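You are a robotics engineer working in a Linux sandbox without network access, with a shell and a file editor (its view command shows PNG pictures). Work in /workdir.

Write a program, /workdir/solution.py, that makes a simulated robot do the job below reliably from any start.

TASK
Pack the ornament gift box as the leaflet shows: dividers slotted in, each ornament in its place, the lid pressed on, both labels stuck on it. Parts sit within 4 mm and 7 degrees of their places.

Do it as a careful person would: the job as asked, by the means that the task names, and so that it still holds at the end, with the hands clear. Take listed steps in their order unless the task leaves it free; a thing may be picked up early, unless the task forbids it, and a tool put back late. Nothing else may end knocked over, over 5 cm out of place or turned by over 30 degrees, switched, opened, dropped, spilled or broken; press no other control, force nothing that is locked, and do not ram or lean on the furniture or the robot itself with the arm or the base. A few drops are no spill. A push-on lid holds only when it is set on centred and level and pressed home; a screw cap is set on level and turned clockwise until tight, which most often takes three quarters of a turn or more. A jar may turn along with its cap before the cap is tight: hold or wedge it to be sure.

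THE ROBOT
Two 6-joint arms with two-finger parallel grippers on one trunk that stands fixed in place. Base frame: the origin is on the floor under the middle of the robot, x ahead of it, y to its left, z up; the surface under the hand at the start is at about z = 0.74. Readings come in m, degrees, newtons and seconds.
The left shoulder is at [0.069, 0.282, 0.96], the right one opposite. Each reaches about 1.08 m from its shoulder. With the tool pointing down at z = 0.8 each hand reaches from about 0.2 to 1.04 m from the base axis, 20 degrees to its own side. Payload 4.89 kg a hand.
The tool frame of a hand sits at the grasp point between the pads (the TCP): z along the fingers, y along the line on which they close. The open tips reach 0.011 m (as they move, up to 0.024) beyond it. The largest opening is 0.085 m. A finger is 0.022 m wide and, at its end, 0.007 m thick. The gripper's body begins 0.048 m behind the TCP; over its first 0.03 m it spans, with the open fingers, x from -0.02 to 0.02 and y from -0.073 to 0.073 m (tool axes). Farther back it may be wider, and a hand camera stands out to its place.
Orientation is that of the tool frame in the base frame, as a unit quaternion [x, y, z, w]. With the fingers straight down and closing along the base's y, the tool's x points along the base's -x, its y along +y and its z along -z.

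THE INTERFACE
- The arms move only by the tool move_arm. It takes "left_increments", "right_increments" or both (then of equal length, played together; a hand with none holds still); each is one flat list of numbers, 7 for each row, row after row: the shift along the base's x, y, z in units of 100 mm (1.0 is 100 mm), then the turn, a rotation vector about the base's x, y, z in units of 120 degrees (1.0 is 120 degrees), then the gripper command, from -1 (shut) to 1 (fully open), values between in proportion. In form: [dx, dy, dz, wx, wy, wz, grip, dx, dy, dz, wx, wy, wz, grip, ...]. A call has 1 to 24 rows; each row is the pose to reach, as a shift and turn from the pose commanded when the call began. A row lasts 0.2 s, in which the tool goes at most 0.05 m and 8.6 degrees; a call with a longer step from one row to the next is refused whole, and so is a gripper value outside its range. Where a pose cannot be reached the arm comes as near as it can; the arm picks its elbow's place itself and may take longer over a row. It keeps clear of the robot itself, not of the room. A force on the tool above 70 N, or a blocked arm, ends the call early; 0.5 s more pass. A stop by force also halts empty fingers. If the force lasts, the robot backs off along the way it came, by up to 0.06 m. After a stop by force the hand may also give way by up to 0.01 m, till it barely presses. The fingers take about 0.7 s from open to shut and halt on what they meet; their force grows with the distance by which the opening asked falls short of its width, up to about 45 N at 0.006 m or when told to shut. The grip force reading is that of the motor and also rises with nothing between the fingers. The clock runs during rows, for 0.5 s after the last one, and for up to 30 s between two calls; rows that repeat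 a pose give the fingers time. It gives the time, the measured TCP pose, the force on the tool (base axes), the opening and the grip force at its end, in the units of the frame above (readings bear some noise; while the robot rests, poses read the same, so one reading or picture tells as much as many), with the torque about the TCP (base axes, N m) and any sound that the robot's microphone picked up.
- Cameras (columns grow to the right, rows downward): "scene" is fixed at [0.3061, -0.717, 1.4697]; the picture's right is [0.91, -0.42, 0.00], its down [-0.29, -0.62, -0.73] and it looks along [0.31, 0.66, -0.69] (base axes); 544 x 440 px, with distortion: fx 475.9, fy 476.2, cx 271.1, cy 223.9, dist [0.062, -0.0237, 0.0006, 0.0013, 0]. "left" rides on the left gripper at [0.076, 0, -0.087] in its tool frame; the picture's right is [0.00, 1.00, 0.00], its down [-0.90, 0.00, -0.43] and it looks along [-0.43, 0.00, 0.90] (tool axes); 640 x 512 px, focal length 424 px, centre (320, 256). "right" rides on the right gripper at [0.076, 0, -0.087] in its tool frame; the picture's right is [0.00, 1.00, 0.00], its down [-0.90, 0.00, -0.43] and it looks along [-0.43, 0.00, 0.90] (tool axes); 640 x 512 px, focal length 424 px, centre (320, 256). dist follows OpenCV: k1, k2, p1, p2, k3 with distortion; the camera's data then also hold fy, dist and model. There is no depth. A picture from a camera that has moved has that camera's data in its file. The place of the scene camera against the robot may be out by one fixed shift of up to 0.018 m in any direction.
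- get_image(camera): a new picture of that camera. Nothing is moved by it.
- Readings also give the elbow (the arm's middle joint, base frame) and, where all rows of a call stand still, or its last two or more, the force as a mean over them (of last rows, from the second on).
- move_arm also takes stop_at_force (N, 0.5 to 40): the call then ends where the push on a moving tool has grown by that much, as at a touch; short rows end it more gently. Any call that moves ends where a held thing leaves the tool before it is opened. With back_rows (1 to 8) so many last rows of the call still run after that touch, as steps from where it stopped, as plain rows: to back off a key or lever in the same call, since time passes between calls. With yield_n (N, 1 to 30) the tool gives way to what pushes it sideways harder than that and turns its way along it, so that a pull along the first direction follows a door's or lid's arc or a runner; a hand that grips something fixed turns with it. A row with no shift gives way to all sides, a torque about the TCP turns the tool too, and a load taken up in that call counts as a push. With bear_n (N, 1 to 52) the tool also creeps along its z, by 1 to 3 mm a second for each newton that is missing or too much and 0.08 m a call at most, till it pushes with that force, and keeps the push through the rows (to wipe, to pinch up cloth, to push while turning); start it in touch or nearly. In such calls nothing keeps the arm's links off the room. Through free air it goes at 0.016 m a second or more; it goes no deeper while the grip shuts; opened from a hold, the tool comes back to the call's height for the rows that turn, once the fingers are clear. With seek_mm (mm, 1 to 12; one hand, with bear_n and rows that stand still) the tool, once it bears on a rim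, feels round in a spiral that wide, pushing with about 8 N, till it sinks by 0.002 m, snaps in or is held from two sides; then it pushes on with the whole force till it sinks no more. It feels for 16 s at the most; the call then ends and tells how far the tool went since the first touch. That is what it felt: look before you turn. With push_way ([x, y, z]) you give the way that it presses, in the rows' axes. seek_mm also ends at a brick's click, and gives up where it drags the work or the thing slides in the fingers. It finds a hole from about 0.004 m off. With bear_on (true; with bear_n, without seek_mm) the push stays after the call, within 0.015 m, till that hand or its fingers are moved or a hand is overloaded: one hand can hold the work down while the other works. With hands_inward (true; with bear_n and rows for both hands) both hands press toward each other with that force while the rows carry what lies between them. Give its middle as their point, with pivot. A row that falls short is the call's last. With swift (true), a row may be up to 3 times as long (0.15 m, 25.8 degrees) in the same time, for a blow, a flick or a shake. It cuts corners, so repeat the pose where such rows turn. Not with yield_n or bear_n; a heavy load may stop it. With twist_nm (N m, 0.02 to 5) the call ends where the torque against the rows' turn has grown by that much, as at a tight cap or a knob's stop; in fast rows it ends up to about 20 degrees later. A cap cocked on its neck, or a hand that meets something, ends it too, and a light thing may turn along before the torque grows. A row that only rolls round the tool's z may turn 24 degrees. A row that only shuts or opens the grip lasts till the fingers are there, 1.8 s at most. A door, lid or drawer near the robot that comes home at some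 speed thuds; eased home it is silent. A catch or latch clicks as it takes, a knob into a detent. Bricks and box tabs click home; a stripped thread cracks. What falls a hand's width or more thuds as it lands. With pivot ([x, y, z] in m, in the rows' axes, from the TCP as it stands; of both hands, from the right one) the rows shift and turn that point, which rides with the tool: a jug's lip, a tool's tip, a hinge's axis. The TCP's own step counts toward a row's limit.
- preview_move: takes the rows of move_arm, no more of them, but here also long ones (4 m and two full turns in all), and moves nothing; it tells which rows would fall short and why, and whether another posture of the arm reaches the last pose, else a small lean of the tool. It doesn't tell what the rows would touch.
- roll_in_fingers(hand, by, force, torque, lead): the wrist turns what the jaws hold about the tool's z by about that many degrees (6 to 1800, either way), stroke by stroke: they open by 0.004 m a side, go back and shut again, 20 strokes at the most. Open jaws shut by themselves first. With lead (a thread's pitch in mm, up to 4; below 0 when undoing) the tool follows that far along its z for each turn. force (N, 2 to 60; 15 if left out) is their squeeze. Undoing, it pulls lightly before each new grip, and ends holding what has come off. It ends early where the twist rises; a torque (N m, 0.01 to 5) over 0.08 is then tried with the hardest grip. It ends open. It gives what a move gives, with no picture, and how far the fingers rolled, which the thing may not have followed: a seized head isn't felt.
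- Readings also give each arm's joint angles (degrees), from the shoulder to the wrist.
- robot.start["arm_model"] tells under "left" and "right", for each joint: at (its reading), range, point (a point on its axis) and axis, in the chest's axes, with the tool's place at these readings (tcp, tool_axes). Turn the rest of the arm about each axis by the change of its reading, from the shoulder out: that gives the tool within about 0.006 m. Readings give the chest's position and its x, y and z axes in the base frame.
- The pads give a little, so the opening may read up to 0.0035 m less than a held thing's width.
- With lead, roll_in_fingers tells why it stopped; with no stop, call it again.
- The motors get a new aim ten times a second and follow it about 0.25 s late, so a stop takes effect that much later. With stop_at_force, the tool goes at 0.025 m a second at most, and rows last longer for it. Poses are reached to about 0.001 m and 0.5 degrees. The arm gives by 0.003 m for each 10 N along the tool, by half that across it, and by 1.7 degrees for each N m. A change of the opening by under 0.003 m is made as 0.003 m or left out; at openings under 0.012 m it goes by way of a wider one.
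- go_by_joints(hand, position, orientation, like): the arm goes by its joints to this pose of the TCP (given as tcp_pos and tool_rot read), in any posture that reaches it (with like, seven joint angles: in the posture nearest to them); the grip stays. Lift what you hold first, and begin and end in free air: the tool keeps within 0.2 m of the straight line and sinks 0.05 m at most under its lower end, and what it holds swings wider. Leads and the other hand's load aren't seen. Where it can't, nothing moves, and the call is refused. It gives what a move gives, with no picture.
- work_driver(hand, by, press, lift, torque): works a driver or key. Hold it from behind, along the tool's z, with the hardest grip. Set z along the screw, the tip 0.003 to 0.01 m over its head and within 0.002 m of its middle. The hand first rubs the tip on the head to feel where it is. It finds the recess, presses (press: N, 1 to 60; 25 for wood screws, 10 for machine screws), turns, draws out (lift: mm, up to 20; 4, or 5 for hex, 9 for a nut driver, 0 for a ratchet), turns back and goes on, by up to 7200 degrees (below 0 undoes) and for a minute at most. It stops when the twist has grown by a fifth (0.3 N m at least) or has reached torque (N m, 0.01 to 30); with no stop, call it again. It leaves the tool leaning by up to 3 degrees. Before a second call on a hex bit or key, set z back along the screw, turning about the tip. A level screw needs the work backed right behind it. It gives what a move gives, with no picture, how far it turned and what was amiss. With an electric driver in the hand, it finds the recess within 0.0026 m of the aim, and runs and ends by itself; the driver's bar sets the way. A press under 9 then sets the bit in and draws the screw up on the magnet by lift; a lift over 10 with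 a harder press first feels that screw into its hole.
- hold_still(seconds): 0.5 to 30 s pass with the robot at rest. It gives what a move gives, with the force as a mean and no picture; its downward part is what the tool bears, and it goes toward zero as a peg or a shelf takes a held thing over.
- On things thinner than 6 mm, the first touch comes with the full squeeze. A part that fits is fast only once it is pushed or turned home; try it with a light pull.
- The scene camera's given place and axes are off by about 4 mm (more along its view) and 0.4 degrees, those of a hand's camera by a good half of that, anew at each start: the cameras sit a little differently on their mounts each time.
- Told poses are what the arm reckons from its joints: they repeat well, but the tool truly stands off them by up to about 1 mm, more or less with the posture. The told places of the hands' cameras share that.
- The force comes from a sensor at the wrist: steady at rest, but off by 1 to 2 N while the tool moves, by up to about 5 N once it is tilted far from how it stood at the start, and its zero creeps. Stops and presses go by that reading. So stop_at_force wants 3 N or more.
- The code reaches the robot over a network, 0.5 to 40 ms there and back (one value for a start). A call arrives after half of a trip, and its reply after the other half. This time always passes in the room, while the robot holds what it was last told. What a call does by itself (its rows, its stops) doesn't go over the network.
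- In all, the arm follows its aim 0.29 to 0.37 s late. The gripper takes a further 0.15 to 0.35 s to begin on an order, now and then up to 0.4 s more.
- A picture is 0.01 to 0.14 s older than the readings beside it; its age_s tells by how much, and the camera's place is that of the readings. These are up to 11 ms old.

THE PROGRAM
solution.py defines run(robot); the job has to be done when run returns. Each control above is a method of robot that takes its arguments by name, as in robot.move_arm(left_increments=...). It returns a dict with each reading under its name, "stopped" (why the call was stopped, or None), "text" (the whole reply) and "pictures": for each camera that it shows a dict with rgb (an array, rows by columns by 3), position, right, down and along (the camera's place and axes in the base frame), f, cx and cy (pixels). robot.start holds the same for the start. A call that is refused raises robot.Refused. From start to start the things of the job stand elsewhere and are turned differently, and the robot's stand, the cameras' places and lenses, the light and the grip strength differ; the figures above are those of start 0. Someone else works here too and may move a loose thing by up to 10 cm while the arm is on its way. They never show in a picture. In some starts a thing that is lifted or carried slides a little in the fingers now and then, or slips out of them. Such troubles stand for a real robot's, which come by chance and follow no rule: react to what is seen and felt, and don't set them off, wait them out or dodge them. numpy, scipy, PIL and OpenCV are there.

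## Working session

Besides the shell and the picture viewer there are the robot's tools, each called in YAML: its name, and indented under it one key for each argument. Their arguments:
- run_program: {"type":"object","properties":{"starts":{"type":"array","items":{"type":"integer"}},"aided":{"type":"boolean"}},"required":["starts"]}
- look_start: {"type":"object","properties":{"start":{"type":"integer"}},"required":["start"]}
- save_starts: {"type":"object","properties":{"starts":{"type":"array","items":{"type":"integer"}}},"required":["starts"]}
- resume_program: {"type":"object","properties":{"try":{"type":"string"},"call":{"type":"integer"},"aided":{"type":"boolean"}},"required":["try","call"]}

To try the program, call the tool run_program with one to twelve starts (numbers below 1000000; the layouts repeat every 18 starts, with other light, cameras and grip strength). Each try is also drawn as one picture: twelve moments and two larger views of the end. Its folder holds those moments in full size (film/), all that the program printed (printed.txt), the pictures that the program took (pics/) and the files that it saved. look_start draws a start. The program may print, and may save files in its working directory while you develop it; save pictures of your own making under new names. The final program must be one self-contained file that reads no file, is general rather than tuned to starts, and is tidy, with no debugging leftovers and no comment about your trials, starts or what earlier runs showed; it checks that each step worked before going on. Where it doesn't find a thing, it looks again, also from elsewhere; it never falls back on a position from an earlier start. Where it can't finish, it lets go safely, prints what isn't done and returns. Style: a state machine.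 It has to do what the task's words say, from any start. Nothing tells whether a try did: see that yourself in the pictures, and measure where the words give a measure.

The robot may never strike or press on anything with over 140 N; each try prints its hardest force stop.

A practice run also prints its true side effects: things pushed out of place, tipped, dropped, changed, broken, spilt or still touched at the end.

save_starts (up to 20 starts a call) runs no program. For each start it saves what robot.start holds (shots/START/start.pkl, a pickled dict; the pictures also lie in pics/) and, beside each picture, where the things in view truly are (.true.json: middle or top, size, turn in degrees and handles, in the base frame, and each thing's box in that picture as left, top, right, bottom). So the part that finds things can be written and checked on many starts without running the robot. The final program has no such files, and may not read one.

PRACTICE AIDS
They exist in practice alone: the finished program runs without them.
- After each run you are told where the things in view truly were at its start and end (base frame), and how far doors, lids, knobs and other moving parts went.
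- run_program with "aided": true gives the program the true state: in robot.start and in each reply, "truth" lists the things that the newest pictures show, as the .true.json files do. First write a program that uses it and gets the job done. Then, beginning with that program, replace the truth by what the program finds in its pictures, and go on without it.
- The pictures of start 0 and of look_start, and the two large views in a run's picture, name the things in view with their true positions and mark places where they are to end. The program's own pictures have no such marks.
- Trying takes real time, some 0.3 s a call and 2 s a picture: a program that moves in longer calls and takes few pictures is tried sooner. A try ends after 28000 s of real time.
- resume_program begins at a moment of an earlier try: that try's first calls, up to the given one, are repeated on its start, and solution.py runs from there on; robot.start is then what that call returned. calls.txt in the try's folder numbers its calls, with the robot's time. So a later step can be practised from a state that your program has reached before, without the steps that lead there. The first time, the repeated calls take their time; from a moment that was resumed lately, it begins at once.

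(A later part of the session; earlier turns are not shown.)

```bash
    "yarn": Way(31, 26, 37, 4, (0,), 33.5, push=(52, 40.8)),
    "gold": Way(35, 32, 37, 2, (0,), 60.7, drop=25.5),
    "red": Way(35, 32, 37, 2, (0,), 60.7, drop=25.5),
    "cinnamon": Way(28, 24, 31, 5, (0, 15, -15, 28, -28), 49.5, push=(32, 47.5)),
    "sprig": Way(24, 22, 28, -6, (0, -12, 12), 22.8, drop=10.5),
}
CAP_TILT = 50.0


class Ornament(Step):
    """Puts one ornament of a kind in its place: x, y (mm) and yaw in the tray."""
    vital = False

    def __init__(self, bench, name, kind, x, y, yaw):
        super().__init__(bench, name)
        self.kind, self.shape, self.way = kind, SHAPES[kind], WAYS[kind]
        self.place_in_tray = (x * MM, y * MM, self.shape.rest, yaw)
        self.thing = self.cap = self.view = None

    # ---- finding it

    def measure(self, views, frame, stiffness):
        """Its frame near a rough one, whichever way it points; None if nothing fits there."""
        turns = {"cone": np.arange(0, 360, 45), "sprig": (0, 180)}.get(self.kind, (0,)) if stiffness[3] < 1 else (0,)
        share, frame = max((fit_ornament(views, self.kind, frame.moved((0, 0, t)), stiffness) for t in turns),
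                           key=lambda fit: fit[0])
        if self.kind == "sprig":
            berries, by_berries = match_berries(views, frame)
            if berries > 0.45:
                across = by_berries.local(frame.pos)[1]
                frame = Frame(by_berries.place((0, across * (abs(across) > 0.003), 0)), by_berries.yaw)
        return frame if share > 0.5 else None

    def find(self):
        bench = self.bench
        likely = [t for t in bench.things if t.kind == self.kind
                  or (SHAPES[t.kind].colour == self.shape.colour and t.blur > 0.3)]
        if not likely:
            return State.SEARCH
        wanted = min(likely, key=lambda t: (t.kind != self.kind) + length(t.frame.pos - bench.tray.pos))
        self.view = bench.look_at(wanted.frame.pos)
        bench.things.remove(wanted)
        bench.note(self.view)
        near = [t for t in bench.things if t.kind == self.kind and length(t.frame.pos - wanted.frame.pos) < 0.04]
        if not near:
            return State.FIND
        self.thing = min(near, key=lambda t: t.blur + length(t.frame.pos - wanted.frame.pos))
        start = self.view.on_level(self.view.project(self.thing.frame.pos), TABLE + 0.002 + self.shape.rest)
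        frame = self.measure([self.view], Frame(start, self.thing.frame.yaw), (0.02, 0.02, 1.0, 0.02))
        if frame is None:
            bench.things.remove(self.thing)
            return State.FIND
        self.thing.frame = frame
        self.cap = self.look_for_cap() if self.kind in BAUBLES else None
        return State.PICK

    def look_for_cap(self):
        centre, arm = self.thing.frame.pos, self.bench.arm
        cap = find_cap([self.view], self.kind, centre)
        for yaw in arm.outward(centre) + np.array([0, 80, 155, -155, -80]):
            pose = next(self.bench.viewpoints(arm, centre, 0.17, 63, yaw + span(15, 15)), None) if cap is None else None
            if pose and self.can_go(arm, pose):
                self.bench.travel(arm, pose, rest=2)
                view = arm.look()
                cap = find_cap([view], self.kind, (self.measure([self.view, view], self.thing.frame, (0.1, 0.1, 0.1, 9)) or self.thing.frame).pos)
        return cap

    # ---- choosing a grip

    def holding(self, twist, lean=(0.0, 0.0, 0.0), along=0.0, depth=None):
        depth = self.way.depth if depth is None else depth
        return Hold(Pose(np.array([along * MM, 0.0, 0.0]), twist, lean).backed(tip_reach(self.way.width * MM) - depth * MM))

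    def upright_grips(self, arm, frame, cap):
        """Picks after which the hand can put it straight down in the tray, each with its hold."""
        if cap is not None:
            first = np.cross(cap, (1.0, 0.01, 0.0) if cap[2] > 0.99 else UP)
            for angle, twist in itertools.product(range(0, 360, 15), (0, 180)):
                across = turn(cap * angle) @ first / length(first)
                hold = self.holding(twist)
                axes = np.column_stack([np.cross(across, cap), across, cap]) @ turn([0.0, -CAP_TILT, 0.0])
                pick = pose_from(frame.pos + axes @ hold.tool.pos, axes @ hold.tool.axes, 0.0)
                if length(pick.lean) < 58 and abs(across[2]) < 0.3:
                    yield arm.unwound(pick), hold
        else:
            for along, twist in itertools.product(self.way.along, (0, 180)):
                hold = self.holding(twist, along=along)
                for yaw in range(0, 360, 15) if self.kind in BALLS else (0,):
                    yield hold.pose(arm, frame.moved((0, 0, yaw))), hold

    def openings(self):
        return 2 * self.shape.half[1] + np.array([0.016, 0.008])

    def set_down(self, turned=0.0):
        x, y, z, yaw = self.place_in_tray
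        return self.bench.in_tray((x, np.sign(y) * self.way.down_y * MM, z + self.way.drop * MM, yaw + turned))

    def plan_direct(self, frame, cap):
        bench = self.bench
        clutter = bench.clutter(self.thing, max(TABLE, frame.pos[2] - self.shape.rest))
        for arm in bench.nearer_first(frame.pos):
            room, moves, ends = bench.room(arm), [], {}
            blocks = np.vstack([room, clutter])
            for (pick, hold), turned in itertools.product(self.upright_grips(arm, frame, cap),
                                                          (0, 180) if self.kind == "cinnamon" else (0,)):
                put = hold.pose(arm, self.set_down(turned))
                key = tuple(np.r_[put.pos, put.yaw].round(4))
                if key not in ends:
                    around = [put.shifted(y * heading(put.yaw + 90)) for y in (-0.035, 0.035)]
                    ends[key] = bench.is_free(arm, around + [put.at_height(CRUISE)], 0.03, room)
                for opening in self.openings() if ends[key] else ():
                    gap = self.grasp_gap(arm, pick, opening, self.way.width * MM, blocks)
                    if gap >= 0:
                        turns = abs(pick.yaw - arm.outward(pick.pos)) + abs(put.yaw - arm.outward(put.pos))
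                        cost = 0.00002 * turns + 0.3 * abs(hold.tool.pos[0]) - opening - min(gap, 0.006)
                        moves.append((cost, len(moves), Move(arm, pick, opening, hold, turn=turned), put))
                        break
            for _, _, move, put in sorted(moves)[:6]:
                if self.can_go(arm, move.pick.backed(0.05), put.at_height(CRUISE)):
                    return move
        return None

    def any_grips(self):
        """All holds in which it can be moved, the plainest first."""
        leans = [size * heading(way) for size in (12, 22, 32, 40, 48) for way in range(0, 360, 30)]
        twists = range(0, 360, 30) if self.kind in BALLS else (0, 180)
        for skew, depth in ((0, 4), (0, 0), (25, 3), (-25, 3), (0, -3), (45, 2), (-45, 2)):
            for lean, along, twist in itertools.product([np.zeros(3)] + leans, self.way.along, twists):
                if not (skew and self.kind in BALLS):
                    yield self.holding(twist + skew, lean, along, depth), self.holding(twist, lean @ spin(skew), along, depth), skew

    def plan_aside(self):
        """A move to a free place on the table, from where it can be taken straight to the tray."""
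        bench, frame = self.bench, self.thing.frame
        clutter = bench.clutter(self.thing, max(TABLE, frame.pos[2] - self.shape.rest))
        spots = bench.free_spots()
        spots = spots[:3] + spots[3::max(1, len(spots) // 8)]
        arms = [(arm, np.vstack([bench.room(arm), clutter])) for arm in bench.nearer_first(frame.pos)]
        for (taking, hold, skew), (arm, blocks) in itertools.product(self.any_grips(), arms):
            pick = taking.pose(arm, frame)
            if arm.joints(pick) is None:
                continue
            wider = 0.03 * np.tan(np.radians(abs(skew))) * 1.2
            opening = next((o for o in self.openings() + wider if self.grasp_gap(arm, pick, o, self.way.width * MM, blocks) >= 0), None)
            if opening is None or not self.can_go(arm, pick.backed(0.05)):
                continue
            holds = [self.holding(0, (pitch, 0.0, 0.0)) for pitch in (0, 18, -45)] if self.kind in BALLS else [hold]
            for held, spot, yaw in itertools.product(holds, spots, span(135, 45)):
                aside = Frame(spot + self.shape.rest * UP, arm.outward(spot) + yaw - held.tool.yaw)
                put = held.pose(arm, aside)
                cap = None if self.cap is None else put.axes @ pick.axes.T @ self.cap
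                if cap is not None and cap[2] < 0.35:
                    continue
                if (self.grasp_gap(arm, put, self.way.release * MM + 0.004, self.way.width * MM,
                                   np.vstack([bench.room(arm), bench.clutter(self.thing)])) >= 0
                        and self.can_go(arm, pick.backed(0.05), put.backed(0.05)) and self.plan_direct(aside, cap)):
                    return Move(arm, pick, opening, held, aside)
        return None

    # ---- moving it

    def pick(self):
        planned = self.thing.frame
        self.move = move = self.plan_direct(planned, self.cap) or self.plan_aside()
        if move is None:
            raise Trouble("no arm can take it")
        view = self.hover()
        frame = self.measure([self.view, view], planned, (0.02, 0.02, 0.3, 1.0))
        again = frame and self.measure([view], frame, (0.02, 0.02, 100, 1.0))
        if again is None or length(again.pos - frame.pos) > 0.003 or length(flat(frame.pos - planned.pos)) > 0.005:
            self.bench.note(view)
            return State.FIND
        frame = Frame(frame.pos, planned.yaw) if self.kind in BALLS else frame
        move.pick = Hold.of(planned, move.pick).pose(move.arm, frame)
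        reach = self.shape.half[0] - self.shape.half[1]
        self.take(self.way.squeeze * MM, (0.018, 0.04), np.linspace((-reach, 0, 0), (reach, 0, 0), 5), 0.02)
        self.bench.things.remove(self.thing)
        return State.SET_ASIDE if move.aside else State.PLACE

    def set_aside(self):
        bench, move, arm = self.bench, self.move, self.move.arm
        put = move.hold.pose(arm, move.aside)
        bench.travel(arm, put.raised(0.035))
        if not arm.holds:
            raise Trouble("it has slipped out of the fingers")
        arm.touch(put, 4)
        arm.grip(self.way.release * MM + 0.004)
        arm.go(put.backed(0.05), step=0.012, rest=0)
        bench.things.append(Thing(self.kind, move.aside))
        return State.FIND

    def place(self):
        move, arm = self.move, self.move.arm
        if move.aside:
            return State.SET_ASIDE
        view = self.show_tray(move.hold.pose(arm, self.set_down(move.turn)).at_height(CRUISE - 0.02))
        expected = move.hold.frame(arm.actual)
        frame = self.measure([view], expected, (0.1, 0.1, 100, 3.0))
        if frame is not None:
            slide = expected.local(frame.pos)[0]
            move.hold = Hold.of(Frame(expected.place((slide, 0, 0)), expected.yaw), arm.actual)
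        put = move.hold.pose(arm, self.set_down(move.turn))
        arm.go(put.at_height(RIM + 0.045), rest=0)
        if arm.touch(put, 4) and arm.pose.pos[2] > put.pos[2] + 0.005:
            raise Trouble("it met something on the way down")
        arm.grip(self.way.release * MM)
        arm.go(put.at_height(RIM + 0.04), step=0.008, rest=0)
        if self.way.push:
            self.push(arm, *self.way.push)
        return State.CHECK

    def push(self, arm, start, end):
        """Pushes it across its cell with the back of the shut fingers."""
        x, y, _, yaw = self.place_in_tray

        def pose(face):
            at = self.bench.in_tray((x + self.way.along[0] * MM * np.cos(np.radians(yaw)),
                                     np.sign(y) * (face - 13 * np.sign(end - start)) * MM, 0.003, 0))
            return tips_at(at.pos, arm.pose.yaw + wrap(at.yaw - arm.pose.yaw, 180))

        arm.go(pose(start).at_height(RIM + 0.04), opening=0.0, rest=4)
        if arm.touch(pose(start), 5) and arm.pose.pos[2] > pose(start).pos[2] + 0.004:
            raise Trouble("the fingers met something beside it")
        arm.go(pose(end), step=0.001)
        back = pose(end - np.sign(end - start))
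        arm.go(back, back.at_height(RIM + 0.04), step=0.012, rest=0)

    def check(self):
        bench = self.bench
        view = bench.look_at(bench.in_tray(self.place_in_tray).pos, 0.21, bench.arm if self.move else None)
        if not bench.track_tray(view):
            bench.refind_tray(bench.arm)
            return State.CHECK
        goal = bench.in_tray(self.place_in_tray)
        bench.note(view)
        near = [t for t in bench.things if SHAPES[t.kind].colour == self.shape.colour
                and (np.abs(goal.local(t.frame.pos))[:2] < 0.02).all()]
        frame = self.measure([view], goal, (0.02, 0.02, 100, 1.0))
        if frame is None or length(frame.pos - goal.pos) > 0.02:
            return State.FIND
        for thing in near:
            bench.things.remove(thing)
        self.error = np.r_[goal.local(frame.pos)[:2] / MM, 0 if self.kind in BALLS else wrap(frame.yaw - goal.yaw)]
        bench.packed.append((self.kind, self.place_in_tray))
        return State.DONE
E
cat > src/60_lid.py <<'E'


LID_ON = RIM + 0.0025       # height of its top when it is home


class Lid(Step):
    """Takes the lid by its bow and presses it onto the tray."""

    def __init__(self, bench):
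        super().__init__(bench, "the lid")
        self.snapped = False

    def measure(self):
        """Looks closely at each red thing that may be the bow until the lid shows under one."""
        bench = self.bench
        places = [bench.lid.pos] if bench.lid else []
        bench.lid = None
        for _ in range(8):
            likely = [t for t in bench.things if t.kind == "bow" or (SHAPES[t.kind].colour == "red" and t.blur > 0.35)]
            if not places and not likely:
                return False
            wanted = None if places else min(likely, key=lambda t: t.frame.pos[1] - (t.kind == "bow"))
            view = bench.look_at(places.pop() if places else wanted.frame.pos, 0.3, slant=10)
            bench.things = [t for t in bench.things if t is not wanted]
            bench.note(view)
            for bow in [t for t in bench.things if t.kind == "bow" and t.blur < 0.4]:
                start = Frame(view.on_level(view.project(bow.frame.pos), LID_TOP + 0.008), 0.0)
                share, frame = fit_lid(view, fit_ornament([view], "bow", start, (0.02, 0.02, 100, 9))[1].pos, LID_TOP)
                if share > 0.35:
                    bench.lid = frame
                    bench.things = [t for t in bench.things if length(flat(t.frame.pos - frame.pos)) > 0.05]
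                    return True
                bow.blur = 0.41 + length(flat(view.pos - bow.frame.pos))
        return False

    def find(self):
        return State.PICK if self.measure() else State.SEARCH

    def goal(self, turned, height=0.0):
        return Frame(at_height(self.bench.tray.pos, LID_ON + height), self.bench.tray.yaw + turned)

    def plan(self):
        bench = self.bench
        clutter = bench.clutter(but=bench.lid)
        for lean in [np.zeros(3)] + [size * heading(way) for size in (10, 20, 30) for way in (0, 180, 90, 270)]:
            for arm in bench.nearer_first(bench.lid.pos):
                room, moves = bench.room(arm), []
                for twist, turned in itertools.product((90, 270, 0, 180), (0, 180)):
                    hold = Hold(tips_at((0, 0, 0.0025 + 0.0003 * length(lean)), twist, lean, 0.036))
                    pick, put = hold.pose(arm, bench.lid), hold.pose(arm, self.goal(turned))
                    if (self.grasp_gap(arm, pick, 0.06, 0.036, np.vstack([room, clutter])) >= 0
                            and bench.is_free(arm, [put, put.raised(0.07)], 0.036, room)):
                        cost = abs(pick.yaw - put.yaw) + 0.5 * abs(put.yaw - arm.outward(put.pos)) + 200 * (twist % 180 == 0)
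                        moves.append((cost, len(moves), Move(arm, pick, 0.06, hold, turn=turned), put))
                for _, _, move, put in sorted(moves):
                    if self.can_go(arm, move.pick.backed(0.05), put.raised(0.07)):
                        return move
        raise Trouble("no arm can take it")

    def pick(self):
        bench = self.bench
        self.move = move = self.plan()
        view = self.hover()
        share, frame = fit_outline([view], LID, home_in([view], LID, bench.lid, 0.003, 1.5)[1])
        if share < 0.25:
            return State.FIND
        move.pick = move.hold.pose(move.arm, frame)
        self.take(0.031, (0.032, 0.046), corners(span(0.1, 0.05), span(0.07, 0.035), (-0.015,)), 0.022)
        bench.lid = None
        return State.PLACE

    def place(self):
        move, arm = self.move, self.move.arm

        def pose(height):
            return move.hold.pose(arm, self.goal(move.turn, height))

        for height, reach in ((0.07, 0.008), (0.036, 0.002)):
            if height > 0.05:
                view = self.show_tray(pose(height))
            else:
                arm.go(pose(height), step=0.015, rest=2)
                view = arm.look()
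                self.bench.track_tray(view)
            share, frame = fit_outline([view], LID, home_in([view], LID, move.hold.frame(arm.actual), reach, 500 * reach)[1])
            if share > 0.25:
                move.hold = Hold.of(frame, arm.actual)
        arm.go(pose(0.036), step=0.003)
        if arm.touch(pose(0.004), 4) and arm.pose.pos[2] > pose(0.007).pos[2]:
            raise Trouble("it caught on the tray's rim")
        weight = arm.force[2]
        for depth in np.arange(-0.002, 0.03, 0.0015):
            arm.follow(pose(-depth), step=0.002)
            self.snapped = "snap" in str(arm.reading.get("heard"))
            if self.snapped or arm.force[2] - weight > 52:
                break
        arm.follow(replace(arm.pose, pos=at_height(arm.pose.pos, max(arm.actual.pos[2], pose(0.0).pos[2]))), step=0.003)
        arm.grip(0.06)
        arm.go(arm.pose.backed(0.05), step=0.015, rest=0)
        return State.CHECK

    def check(self):
        bench = self.bench
        view = bench.look_at(bench.tray.pos, 0.3, slant=10)
        if not bench.track_tray(view):
            bench.refind_tray(bench.arm)
            return State.CHECK
        if not view.lookup(solid(view, SHAPES["bow"], bench.tray.pos), view.project(bench.tray.pos + 0.01 * UP + corners(span(0.012, 0.004), span(0.012, 0.004), (0,)))).mean() > 0.8:
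            bench.note(view)
            return State.FIND
        if not self.snapped:
            raise Trouble("it did not snap home")
        bench.lid = self.goal(0.0)
        return State.DONE


class Label(Step):
    """Peels a label off the dispenser and sticks it on the lid, while the other hand holds the box."""
    vital = False
    PLACES = ((-0.0683, -0.0522), (0.068, -0.0523))
    STRIP = 0.0167          # a label bends at each third of its length

    def __init__(self, bench, name, index):
        super().__init__(bench, name)
        self.index, self.y = index, (0.032, -0.032)[index]

    def is_on_dispenser(self, view):
        spots = self.bench.dispenser.place(corners(span(0.008, 0.002) - 0.012, self.y + span(0.008, 0.002), (0.0,)))
        return view.lookup(view.colours["lime"], view.project(spots)).mean() < 0.5

    def find(self):
        bench = self.bench
        view = bench.look_at(bench.dispenser.pos, 0.24, slant=10)
        score, frame = find_dispenser([view])
        if score < 0.35:
            return State.SEARCH
        bench.dispenser = fit_outline([view], DISPENSER, frame)[1]
        bench.dispenser.yaw += 180 * (abs(wrap(frame.yaw - self.facing)) > 90)
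        if not self.is_on_dispenser(view):
            raise Trouble("it is not on the dispenser")
        return State.PICK

    @cached_property
    def facing(self):
        return self.bench.dispenser.yaw

    def search(self):
        super().search()
        score, frame = find_dispenser(self.bench.views)
        if score > 0.15:
            self.bench.dispenser = frame
        return State.FIND

    def goal(self, index, turned):
        lid = Frame(at_height(self.bench.tray.pos, LID_ON), self.bench.tray.yaw + turned)
        return Frame(lid.place((*self.PLACES[index], 0.0)), lid.yaw)

    def over_lid(self, arm, goal, side, height, lean=0.0):
        return arm.unwound(tips_at(goal.place((-self.STRIP / 2, 0, height)), goal.yaw + side, lean * heading(goal.yaw)))

    def laying(self, arm, index, turned, side):
        goal = self.goal(index, turned)
        return [self.over_lid(arm, goal, side, *step) for step in ((0.06, 25), (0.015, 25), (0.0, 0))]

    def holding(self, arm, poses):
        """The pose in which the other hand holds the lid down, as far as can be from this one."""
        bench, other = self.bench, self.bench.other(arm)
        blocks = np.vstack([bench.room(other, pose) for pose in poses] + [block(bench.lid, (0, 0, 0), (0, 0, 0), 0.026)])
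        choices = []
        for x, y, way, yaw in itertools.product((-0.09, 0.0, 0.09), (-0.062, 0.062), range(0, 360, 45), (-90, 90, 180)):
            pose = other.unwound(tips_at(at_height(bench.tray.place((x, y, 0)), LID_ON), way + yaw, 32 * heading(way)))
            gap = min(clearance(blocks, other.spheres(p, 0.0)) for p in (pose, pose.raised(0.04)))
            choices.append((-gap, len(choices), pose))
        return next((pose for gap, _, pose in sorted(choices) if gap < -0.012), None)

    def plan(self):
        bench, dispenser = self.bench, self.bench.dispenser
        turns = (0, 180) if bench.label_turn is None else (bench.label_turn,)
        for lean, arm, turned, side in itertools.product((45, 38, 30), bench.nearer_first(dispenser.pos - (0, 0.2, 0)), turns, (90, -90)):
            pick = arm.unwound(tips_at(dispenser.place((-0.0328, self.y, 0.0005)), dispenser.yaw + side, lean * heading(dispenser.yaw)))
            room, poses = bench.room(arm), self.laying(arm, self.index, turned, side)
            both = all(any(bench.is_free(arm, self.laying(arm, index, turned, s), 0.046, room) for s in (90, -90)) for index in (0, 1))
            if (both and bench.is_free(arm, [pick, pick.backed(0.03), pick.raised(0.05)] + poses, 0.046, room)
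                    and self.holding(arm, poses) and self.can_go(arm, pick.backed(0.03), poses[0])
                    and arm.reaches(*bench.route(arm, pick.backed(0.03), room), pick)):
                return Move(arm, pick, 0.0365 * np.cos(np.radians(lean)), Hold(Pose(np.zeros(3), side)), turn=turned)
        raise Trouble("no arm can take it")

    def pick(self):
        bench = self.bench
        self.move = move = self.plan()
        arm, bench.label_turn = move.arm, move.turn
        bench.travel(arm, move.pick.backed(0.03), opening=move.opening, rest=2)
        view = arm.look()
        share, frame = fit_outline([view], DISPENSER, bench.dispenser)
        if share < 0.3 or length(frame.pos - bench.dispenser.pos) > 0.002:
            return State.FIND
        if arm.touch(move.pick, 5):
            raise Trouble("the fingers met something on the way to it")
        arm.grip(0.0)
        arm.go(move.pick.raised(0.05), step=0.005)
        if self.is_on_dispenser(arm.look()):
            raise Trouble("it did not come off the dispenser")
        return State.PLACE

    def place(self):
        bench, move, arm = self.bench, self.move, self.move.arm
        other, side = bench.other(arm), move.hold.tool.yaw
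        poses = self.laying(arm, self.index, move.turn, side)
        bench.travel(arm, poses[0], rest=2)
        if not bench.track_tray(arm.look()):
            bench.refind_tray(arm)
            return State.PLACE
        holding = self.holding(arm, self.laying(arm, self.index, move.turn, side))
        bench.travel(other, holding.raised(0.02), arm.pose, opening=0.0, rest=3)
        if not other.touch(holding.raised(-0.01), 5):
            raise Trouble("the other hand did not meet the lid")
        other.follow(other.pose.raised(-0.005), step=0.002)
        bench.arm = arm
        bench.track_tray(arm.look())
        goal = self.goal(self.index, move.turn)
        arm.go(self.over_lid(arm, goal, side, 0.04, 25), rest=0)
        arm.go(self.over_lid(arm, goal, side, 0.015, 25), self.over_lid(arm, goal, side, 0.004), step=0.003)
        arm.touch(self.over_lid(arm, goal, side, -0.008), 8, step=0.002)
        arm.follow(self.over_lid(arm, goal, side, 0.002), step=0.003)
        for opening in (0.008, 0.014, 0.02, 0.028, 0.036, 0.046):
            arm.grip(opening)
        arm.go(arm.pose.raised(0.02), step=0.003)
        for opening in (0.027, 0.0):
            pressing = arm.unwound(tips_at(goal.pos, goal.yaw + side, opening=opening))
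            arm.go(pressing.raised(0.012), opening=opening, rest=4)
            arm.touch(pressing.raised(-0.008), 10, step=0.002)
            arm.go(pressing.raised(0.012), step=0.003, rest=0)
        arm.go(arm.pose.at_height(CRUISE))
        other.go(holding.raised(0.03), step=0.004)
        return State.CHECK

    def check(self):
        goal = self.goal(self.index, self.bench.label_turn or 0)
        self.view = self.bench.look_at(goal.pos, 0.2, self.bench.arm)
        return State.DONE
E
cat > src/70_run.py <<'E'


# ------------------------------------------------------------------ the state machine

def agenda(bench):
    """The steps in the leaflet's order."""
    ornaments = [("pine cone", "cone", 83.7, 24.8, 0), ("yarn ball", "yarn", 84, -24.8, 0),
                 ("gold bauble", "gold", 84, -61.3, 0), ("red bauble", "red", 84, 61.3, 0),
                 ("cinnamon bundle", "cinnamon", 0, 60.4, 0), ("berry sprig", "sprig", 0, 21.7, 0)]
    return [Survey(bench),
            Divider(bench, "the long divider", RACK[0], 0.0),
            Divider(bench, "the first short divider", RACK[1], 0.0573),
            Divider(bench, "the second short divider", RACK[2], -0.0573),
            *(Ornament(bench, f"the {which} {name}", kind, sign * x, sign * y, yaw + 90 - 90 * sign)
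              for name, kind, x, y, yaw in ornaments for which, sign in (("first", 1), ("second", -1))),
            Lid(bench),
            Label(bench, "the price label", 0),
            Label(bench, "the caution label", 1)]


def carry_out(step):
    """Runs a step from state to state. Returns why it could not be done, or None."""
    state, visits, reason = State.FIND, Counter(), "it was not found"
    while state is not State.DONE:
        visits[state] += 1
        if visits[state] > (3 if state is State.SEARCH else 12):
            return reason
        try:
            state = getattr(step, state.value)()
        except Trouble as trouble:
            reason, state = str(trouble), State.RECOVER
            print(f"{step.name}: {reason}")
    return None


def run(robot):
    bench = Bench(robot)
    steps, undone = agenda(bench), []
    while steps:
        step = steps.pop(0)
        reason = carry_out(step)
        if reason:
            undone.append(f"{step.name} ({reason})")
            step.let_go()
            if step.vital:
                undone += [later.name for later in steps]
                break
    for arm in (bench.arm, bench.other(bench.arm)):
        bench.travel(arm, arm.park, bench.other(arm).pose)
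    print("Not done: " + "; ".join(undone) if undone else "The box is packed.")
E
sed -i 's/^import itertools$/import itertools\nfrom collections import Counter/' src/10_geometry.py
sed -i 's/^        self.surveys = 0$/        self.surveys = 0\n        self.label_turn = None              # which way round the labels go on/' src/40_bench.py
cat > harness.py <<'E'
# development wrapper: logs states, compares with truth when aided
import sys; sys.path.insert(0,'/workdir')
import core, pickle, time, traceback, os, json
from core import *
np.set_printoptions(precision=1,suppress=True,linewidth=200)
KIND={'red bauble':'red','gold bauble':'gold','red yarn ball':'yarn','gilded pine cone':'cone','berry sprig':'sprig','cinnamon bundle':'cinnamon'}
class Spy:
    def __init__(s,robot): s._r=robot; s.n=0; s.pics=0; s.truth=None; s.t=0
    def __getattr__(s,k):
        v=getattr(s._r,k)
        if k in('move_arm','get_image','preview_move','hold_still'):
            def f(**kw):
                r=v(**kw); s.n+=1
                if k=='get_image': s.truth=r.get('truth'); s.pics+=1
                if k=='move_arm':
                    s.t=r['time']
                    h='left' if 'left_increments' in kw else 'right'
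                    if r['stopped'] and 'as much as was asked' not in r['stopped']: print('      !',s.n,r['stopped'][:90],'w %.1f'%(r[h+'_gripper_width']*1000))
                    if r.get('heard'): print('      heard',s.n,r['heard'])
                return r
            return f
        return v
def tframe(x):
    k=KIND.get(x['name']); c=np.array(x['centre'],float)
    return Frame(c,x['yaw']-(90 if k in('cone','sprig') else 0))
def ttray(spy,b):
    t=[x for x in spy.truth or [] if 'kraft tray' in x['name']]
    return t and Frame(at_height(t[0]['centre'],RIM),b.tray.yaw+wrap(t[0]['yaw']-b.tray.yaw,180))
def run(robot,first=0,restore=None,hook=None):
    spy=Spy(robot); S={}
    look=Arm.look
    def look2(a):
        v=look(a); v.call=spy.n; S['v']=v
        pickle.dump(dict(rgb=v.rgb.astype(np.uint8),f=v.f,cx=v.centre[0],cy=v.centre[1],position=v.told_pos,right=v.told_axes[:,0],down=v.told_axes[:,1],along=v.told_axes[:,2],opening=a.opening,mount=a.mount,grey=a.grey,truth=spy.truth,pose=(a.actual.pos,a.actual.yaw,a.actual.lean),tray=S['b'].tray and (S['b'].tray.pos,S['b'].tray.yaw),tag=S.get('tag')),open('v%04d.pkl'%spy.n,'wb'))
        return v
    Arm.look=look2
    ag=core.agenda
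    def agenda2(b):
        S['b']=b; steps=ag(b)
        if restore:
            d=pickle.load(open(restore,'rb')); spy.n=d.pop('n')
            for n,(m,g,ask,p) in d.pop('arms').items(): a=b.arms[n]; a.mount,a.grey,a.asked=m,g,ask; a.pose=pose_from(*a._measured(),p)
            b.arm=b.arms[d.pop('arm')]; b.racked=[r for r in RACK if r in d['racked']]; d.pop('racked'); b.__dict__.update(d)
        for i,st in enumerate(steps):
            st.i=i
            for name in [s.value for s in State if hasattr(st,s.value)]:
                def wrapd(st=st,name=name,f=getattr(st,name)):
                    S['tag']=(st.name,name); n0=spy.n; t0=time.process_time()
                    if name=='find' and not hasattr(st,'begun'):
                        st.begun=1; print('#%d %s  @%d t=%.0f'%(st.i,st.name,spy.n,spy.t))
                        d={k:v for k,v in b.__dict__.items() if k not in('arms','arm')}; d['n']=spy.n; d['arm']=b.arm.name; d['arms']={n:(a.mount,a.grey,a.asked,a.pose.yaw) for n,a in b.arms.items()}
                        if st.i: pickle.dump({**d,'views':[slim(v) for v in b.views]},open('state%02d.pkl'%st.i,'wb'))
                    try: r=f()
                    finally: pass
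                    o=''
                    m=st.move
                    if name=='pick' and m: o+=' %s lean %.0f yaw %.0f open %.0f w %.1f %s'%(m.arm.name,length(m.pick.lean),m.pick.yaw,m.opening*1000,m.arm.opening*1000,'ASIDE' if m.aside else '')
                    if name=='check' and hasattr(st,'error'): o+=' err %s'%st.error
                    if st.i==0 and name=='check': o+=' %s %s lid %s'%(b.arms['left'].mount,b.arms['right'].mount,b.lid)
                    T=b.tray and ttray(spy,b)
                    if T and name in('check','place'):
                        o+=' trayerr %s'%np.r_[T.local(b.tray.pos)[:2]*1000,b.tray.yaw-T.yaw]
                        if isinstance(st,Ornament) and name=='check':
                            g=b.in_tray(st.place_in_tray); G=Frame(T.place((*st.place_in_tray[:2],0)),T.yaw+st.place_in_tray[3])
                            xs=[x for x in spy.truth if KIND.get(x['name'])==st.kind and length(flat(G.local(x['centre'])))<.03]
                            for x in xs: o+=' TRUE %s tilt %s'%(np.r_[G.local(x['centre'])[:2]*1000,wrap(tframe(x).yaw-G.yaw)],x['tilt'])
                    if hook: o+=hook(st,name,r,spy,S) or ''
                    print('   %s>%s @%d cpu %.0f%s'%(name,r.value,spy.n,time.process_time()-t0,o))
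                    return r
                setattr(st,name,wrapd)
        return steps[first:]
    core.agenda=agenda2
    try: core.run(spy)
    except Exception: traceback.print_exc(file=sys.stdout)
    finally: core.agenda=ag; Arm.look=look
    print('calls',spy.n,'pics',spy.pics,'t',spy.t)
def slim(v):
    import copy; w=copy.copy(v); w.__dict__.pop('colours',None); w.rgb=v.rgb.astype(np.uint8); return w
E
cat > solution.py <<'E'
import sys; sys.path.insert(0,'/workdir')
import harness
def run(robot): harness.run(robot)
E
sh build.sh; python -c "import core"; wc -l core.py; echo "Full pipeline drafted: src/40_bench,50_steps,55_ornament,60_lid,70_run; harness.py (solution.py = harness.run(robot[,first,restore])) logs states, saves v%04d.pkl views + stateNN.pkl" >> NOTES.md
```

```text
1897 core.py
```

run_program:
  starts: [3]
  aided: true

```text
start 3: the program ran to its end; ended at 129 s after 96 calls; force stops 0; side effects: none; picture: runs/039_start3/film.png
truly, at the start (base frame, m): large kraft tray middle [0.437, -0.062, 0.762], turned 95.0 degrees; long divider middle [0.659, -0.07, 0.764], turned -90.0 degrees; short divider middle [0.693, -0.07, 0.764], turned -90.0 degrees; short divider middle [0.727, -0.07, 0.764], turned -90.0 degrees; red bauble middle [0.377, 0.151, 0.76], turned 170.0 degrees; red bauble middle [0.598, 0.032, 0.76], turned -106.0 degrees; gold bauble middle [0.73, 0.046, 0.76], turned -179.0 degrees; gold bauble middle [0.74, 0.16, 0.764], turned 3.0 degrees; red yarn ball middle [0.427, 0.336, 0.756], turned -38.0 degrees; red yarn ball middle [0.718, 0.253, 0.76], turned -147.0 degrees; gilded pine cone middle [0.623, 0.32, 0.759], turned 180.0 degrees; gilded pine cone middle [0.623, 0.2, 0.759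], turned 0.0 degrees; berry sprig middle [0.654, 0.407, 0.757], turned -150.0 degrees; cinnamon bundle middle [0.79, 0.402, 0.754], turned 58.0 degrees; berry sprig middle [0.524, 0.389, 0.758], turned -22.0 degrees; cinnamon bundle middle [0.876, 0.25, 0.752], turned -34.0 degrees
truly, at the end (base frame, m): large kraft tray middle [0.437, -0.062, 0.762], turned 95.0 degrees; long divider middle [0.659, -0.07, 0.764], turned -90.0 degrees; short divider middle [0.693, -0.07, 0.764], turned -90.0 degrees; short divider middle [0.727, -0.07, 0.764], turned -90.0 degrees; red bauble middle [0.377, 0.151, 0.76], turned 170.0 degrees; red bauble middle [0.598, 0.032, 0.76], turned -106.0 degrees; gold bauble middle [0.73, 0.046, 0.76], turned -179.0 degrees; gold bauble middle [0.74, 0.16, 0.764], turned 3.0 degrees; red yarn ball middle [0.427, 0.336, 0.756], turned -38.0 degrees; red yarn ball middle [0.718, 0.253, 0.76], turned -147.0 degrees; gilded pine cone middle [0.623, 0.32, 0.759], turned 180.0 degrees; gilded pine cone middle [0.623, 0.2, 0.759], turned 0.0 degrees; berry sprig middle [0.654, 0.407, 0.757], turned -150.0 degrees; cinnamon bundle middle [0.79, 0.402, 0.754], turned 58.0 degrees; berry sprig middle [0.524, 0.389, 0.758], turned -22.0 degrees; cinnamon bundle middle [0.876, 0.25, 0.752], turned -34.0 degrees
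#0 looking over the table  @0 t=0
looking over the table: the left arm fell short
   recover>find @8 cpu 0
looking over the table: the left arm fell short
   recover>find @16 cpu 0
looking over the table: the left arm fell short
   recover>find @24 cpu 0
looking over the table: the left arm fell short
   recover>find @32 cpu 0
looking over the table: the left arm fell short
   recover>find @40 cpu 0
looking over the table: the left arm fell short
   recover>find @48 cpu 0
looking over the table: the left arm fell short
   recover>find @56 cpu 0
looking over the table: the left arm fell short
   recover>find @64 cpu 0
looking over the table: the left arm fell short
   recover>find @72 cpu 0
looking over the table: the left arm fell short
   recover>find @80 cpu 0
looking over the table: the left arm fell short
   recover>find @88 cpu 0
looking over the table: the left arm fell short
   recover>find @96 cpu 0
Traceback (most recent call last):
  File "/workdir/harness.py", line 73, in run
    try: core.run(spy)
         ~~~~~~~~^^^^^
  File "/workdir/core.py", line 1896, in run
    bench.travel(arm, arm.park, bench.other(arm).pose)
    ~~~~~~~~~~~~^^^^^^^^^^^^^^^^^^^^^^^^^^^^^^^^^^^^^^
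  File "/workdir/core.py", line 973, in travel
    path = self.route(arm, goal, np.vstack([self.room(arm, other_at), self.clutter()]))
                                            ~~~~~~~~~^^^^^^^^^^^^^^^
  File "/workdir/core.py", line 912, in room
    return np.array([block(WORLD, (0.0, 0, 0.4), (0.15, 0.6, 0.41)), self.leaflet_block(),
                                                                     ~~~~~~~~~~~~~~~~~~^^
  File "/workdir/core.py", line 906, in leaflet_block
    return block(self.leaflet, LEAFLET_RISE / 2 + (0.05, 0, -0.031), (0.157, 0.212, 0.06), rise=58.3)
  File "/workdir/core.py", line 871, in block
    return np.r_[frame.place(middle), (spin(frame.yaw) @ turn([0.0, -rise, 0.0])).ravel(), half, rounding]
                 ^^^^^^^^^^^
AttributeError: 'NoneType' object has no attribute 'place'
calls 96 pics 24 t 128.7
```

```bash
cd /workdir && ls && wc -l src/*.py && cat build.sh && cat src/10_geometry.py src/20_view.py
```

```text
__pycache__
base_lib.py
build.sh
core.py
dev.py
ds.py
geo.py
harness.py
mont.py
mounts.pkl
pics
runs
shots
solution.py
src
start0
t_berry.py
t_cal.py
t_cal2.py
t_cap.py
t_col.py
t_fit.py
t_fix.py
t_lab.py
t_lid.py
t_m1.py
t_orn.py
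t_spot.py
tmp
tools_m.py
viz.py
vr.py
vw.py
vz.py
   84 src/10_geometry.py
   92 src/20_view.py
  158 src/25_outline.py
  104 src/26_fixtures.py
  177 src/27_ornaments.py
  244 src/30_arm.py
  223 src/40_bench.py
  261 src/50_steps.py
  263 src/55_ornament.py
  241 src/60_lid.py
   50 src/70_run.py
 1897 total
cat src/*.py > core.py
import itertools
from collections import Counter
from dataclasses import dataclass, replace
from enum import Enum
from functools import cached_property, lru_cache

import cv2
import numpy as np
from scipy.ndimage import map_coordinates
from scipy.optimize import least_squares
from scipy.spatial.transform import Rotation

MM = 0.001
UP = np.array([0.0, 0.0, 1.0])
TABLE = 0.74
FLOOR = TABLE + 0.004                       # inside of the tray
RIM = TABLE + 0.044
DOWNWARD = np.diag([-1.0, 1.0, -1.0])       # tool axes at yaw 0
CAMERA_AT = np.array([0.076, 0.0, -0.087])  # in tool axes
CAMERA_ALONG = np.array([-0.431, 0.0, 0.902])


# ------------------------------------------------------------------ geometry

def turn(vector):
    """Rotation matrix of a rotation vector in degrees."""
    return Rotation.from_rotvec(vector, degrees=True).as_matrix()


def spin(yaw):
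    return turn([0.0, 0.0, yaw])


def heading(yaw):
    return np.array([np.cos(np.radians(yaw)), np.sin(np.radians(yaw)), 0.0])


def bearing(vector):
    return float(np.degrees(np.arctan2(vector[1], vector[0])))


def wrap(angle, period=360.0):
    return (angle + period / 2) % period - period / 2


def length(vector):
    return float(np.linalg.norm(vector))


def flat(vector):
    return np.array([vector[0], vector[1], 0.0])


def at_height(point, z):
    return np.array([point[0], point[1], z])


@dataclass
class Frame:
    """Where a level thing stands: its origin and its turn about the vertical."""
    pos: np.ndarray
    yaw: float

    def place(self, local):
        return self.pos + np.asarray(local, float) @ spin(self.yaw).T

    def local(self, point):
        return (np.asarray(point) - self.pos) @ spin(self.yaw)

    def moved(self, change):
        """Changed by (dx, dy, dyaw[, dz]), in millimetres and degrees."""
        dz = change[3] if len(change) > 3 else 0.0
        return Frame(self.pos + MM * np.array([change[0], change[1], dz]), self.yaw + change[2])


def tip_reach(opening):
    """How far the finger tips stand out beyond the TCP."""
    return float(np.interp(opening, [0.0, 0.02, 0.035, 0.05, 0.065, 0.085],
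                           [0.024, 0.0238, 0.0227, 0.0207, 0.0176, 0.011]))


def corners(xs, ys, zs):
    return np.array(list(itertools.product(xs, ys, zs)), float)


# ------------------------------------------------------------------ pictures

class View:
    """A picture of a hand camera, with that camera's place."""

    def __init__(self, picture, opening, mount, grey=None):
        self.grey = grey
        self.rgb = picture["rgb"].astype(np.float32)
        self.f = picture["f"]
        self.centre = np.array([picture["cx"], picture["cy"]])
        self.told_pos = np.array(picture["position"], float)
        axes = np.column_stack([picture["right"], picture["down"], picture["along"]])
        self.told_axes = Rotation.from_matrix(axes).as_matrix()
        self.remount(mount)
        self.clear = self._beside_fingers(opening)
        self.smooth = cv2.GaussianBlur(self.rgb, (0, 0), 0.7)

    def remount(self, mount):
        """Applies the camera's error on its mount: shift (mm) and turn (degrees)."""
        self.pos = self.told_pos + self.told_axes @ mount[:3] * MM
        self.axes = self.told_axes @ turn(mount[3:])

    def _beside_fingers(self, opening):
        tool_to_camera = np.array([[0.0, 1.0, 0.0], [-0.902, 0.0, -0.431], CAMERA_ALONG])
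        tip, half = tip_reach(opening), opening / 2
        pad = corners((-0.011, 0.011), (half, half + 0.013), (tip - 0.04, tip))
        links = np.vstack([corners((-0.014, 0.014), (half, half + 0.03), (tip - 0.04,)),
                           corners((-0.02, 0.02), (0.02, 0.07), (-0.07,))])
        hidden = np.zeros(self.rgb.shape[:2], np.uint8)
        for part, side in itertools.product((pad, links), (1, -1)):
            seen = (part * [1, side, 1] - CAMERA_AT) @ tool_to_camera.T
            pixels = self.centre + self.f * seen[:, :2] / seen[:, 2:]
            cv2.fillConvexPoly(hidden, cv2.convexHull(pixels.astype(np.int32)), 1)
        hidden = cv2.dilate(hidden, np.ones((25, 25), np.uint8))
        hidden[:3], hidden[-3:], hidden[:, :3], hidden[:, -3:] = 1, 1, 1, 1
        return hidden == 0

    def project(self, points):
        seen = (np.asarray(points) - self.pos) @ self.axes
        return self.centre + self.f * seen[..., :2] / np.maximum(seen[..., 2:], 1e-3)

    def rays(self, pixels):
        offsets = (np.asarray(pixels, float) - self.centre) / self.f
        rays = np.concatenate([offsets, np.ones_like(offsets[..., :1])], -1) @ self.axes.T
        return rays / np.linalg.norm(rays, axis=-1, keepdims=True)

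    def on_level(self, pixels, z):
        rays = self.rays(pixels)
        return self.pos + rays * (z - self.pos[2]) / np.minimum(rays[..., 2:], -1e-3)

    def lookup(self, image, pixels):
        """Values of the nearest pixels; outside the picture, those of its border."""
        columns = np.clip(np.rint(pixels[..., 0]), 0, image.shape[1] - 1).astype(int)
        rows = np.clip(np.rint(pixels[..., 1]), 0, image.shape[0] - 1).astype(int)
        return image[rows, columns]

    def sees(self, points):
        return self.lookup(self.clear, self.project(points))

    def sample(self, image, pixels):
        pixels = np.asarray(pixels, np.float32)
        grid = pixels.reshape(len(pixels), -1, 2)
        values = cv2.remap(image, grid[..., 0], grid[..., 1], cv2.INTER_LINEAR,
                           borderMode=cv2.BORDER_REPLICATE)
        return values.reshape(pixels.shape[:-1] + image.shape[2:])

    def scale(self, point):
        """Pixels to a metre at a point."""
        return self.f / ((point - self.pos) @ self.axes[:, 2])

    @cached_property
    def colours(self):
        """Masks of the colours that stand out from both the grey table and kraft card."""
        logs = np.log(self.smooth + 4) - self.grey
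        warm, blue = logs[..., 0] - logs[..., 1], logs[..., 2] - logs[..., 1]
        redness, light = warm + 0.8 * blue, logs.max(-1)
        return {"red": redness > 0.55,
                "brown": (redness > 0.11) & (redness <= 0.55) & (blue < -0.1),
                "gold": (redness < -0.15) & (warm > 0.06),
                "green": (redness < -0.13) & (warm <= 0.06) & (light < -0.25),
                "lime": (redness < -0.13) & (warm <= 0.06) & (light > 0.1),
                "kraft": (np.abs(redness) < 0.11) & (blue < -0.14),
                "silver": (np.abs(warm) < 0.13) & (np.abs(blue) < 0.2)}


def table_grey(views):
    """The logarithm of the bare table's colour, as one camera sees it."""
    spots = corners(np.arange(0.35, 0.95, 0.005), np.arange(-0.5, 0.55, 0.005), (TABLE,))
    logs = np.vstack([np.log(v.lookup(v.smooth, v.project(spots[v.sees(spots)])) + 4) for v in views])
    coolness = logs[:, 2] - logs[:, 0]
    return np.median(logs[np.abs(coolness - np.percentile(coolness, 85)) < 0.08], 0)
```

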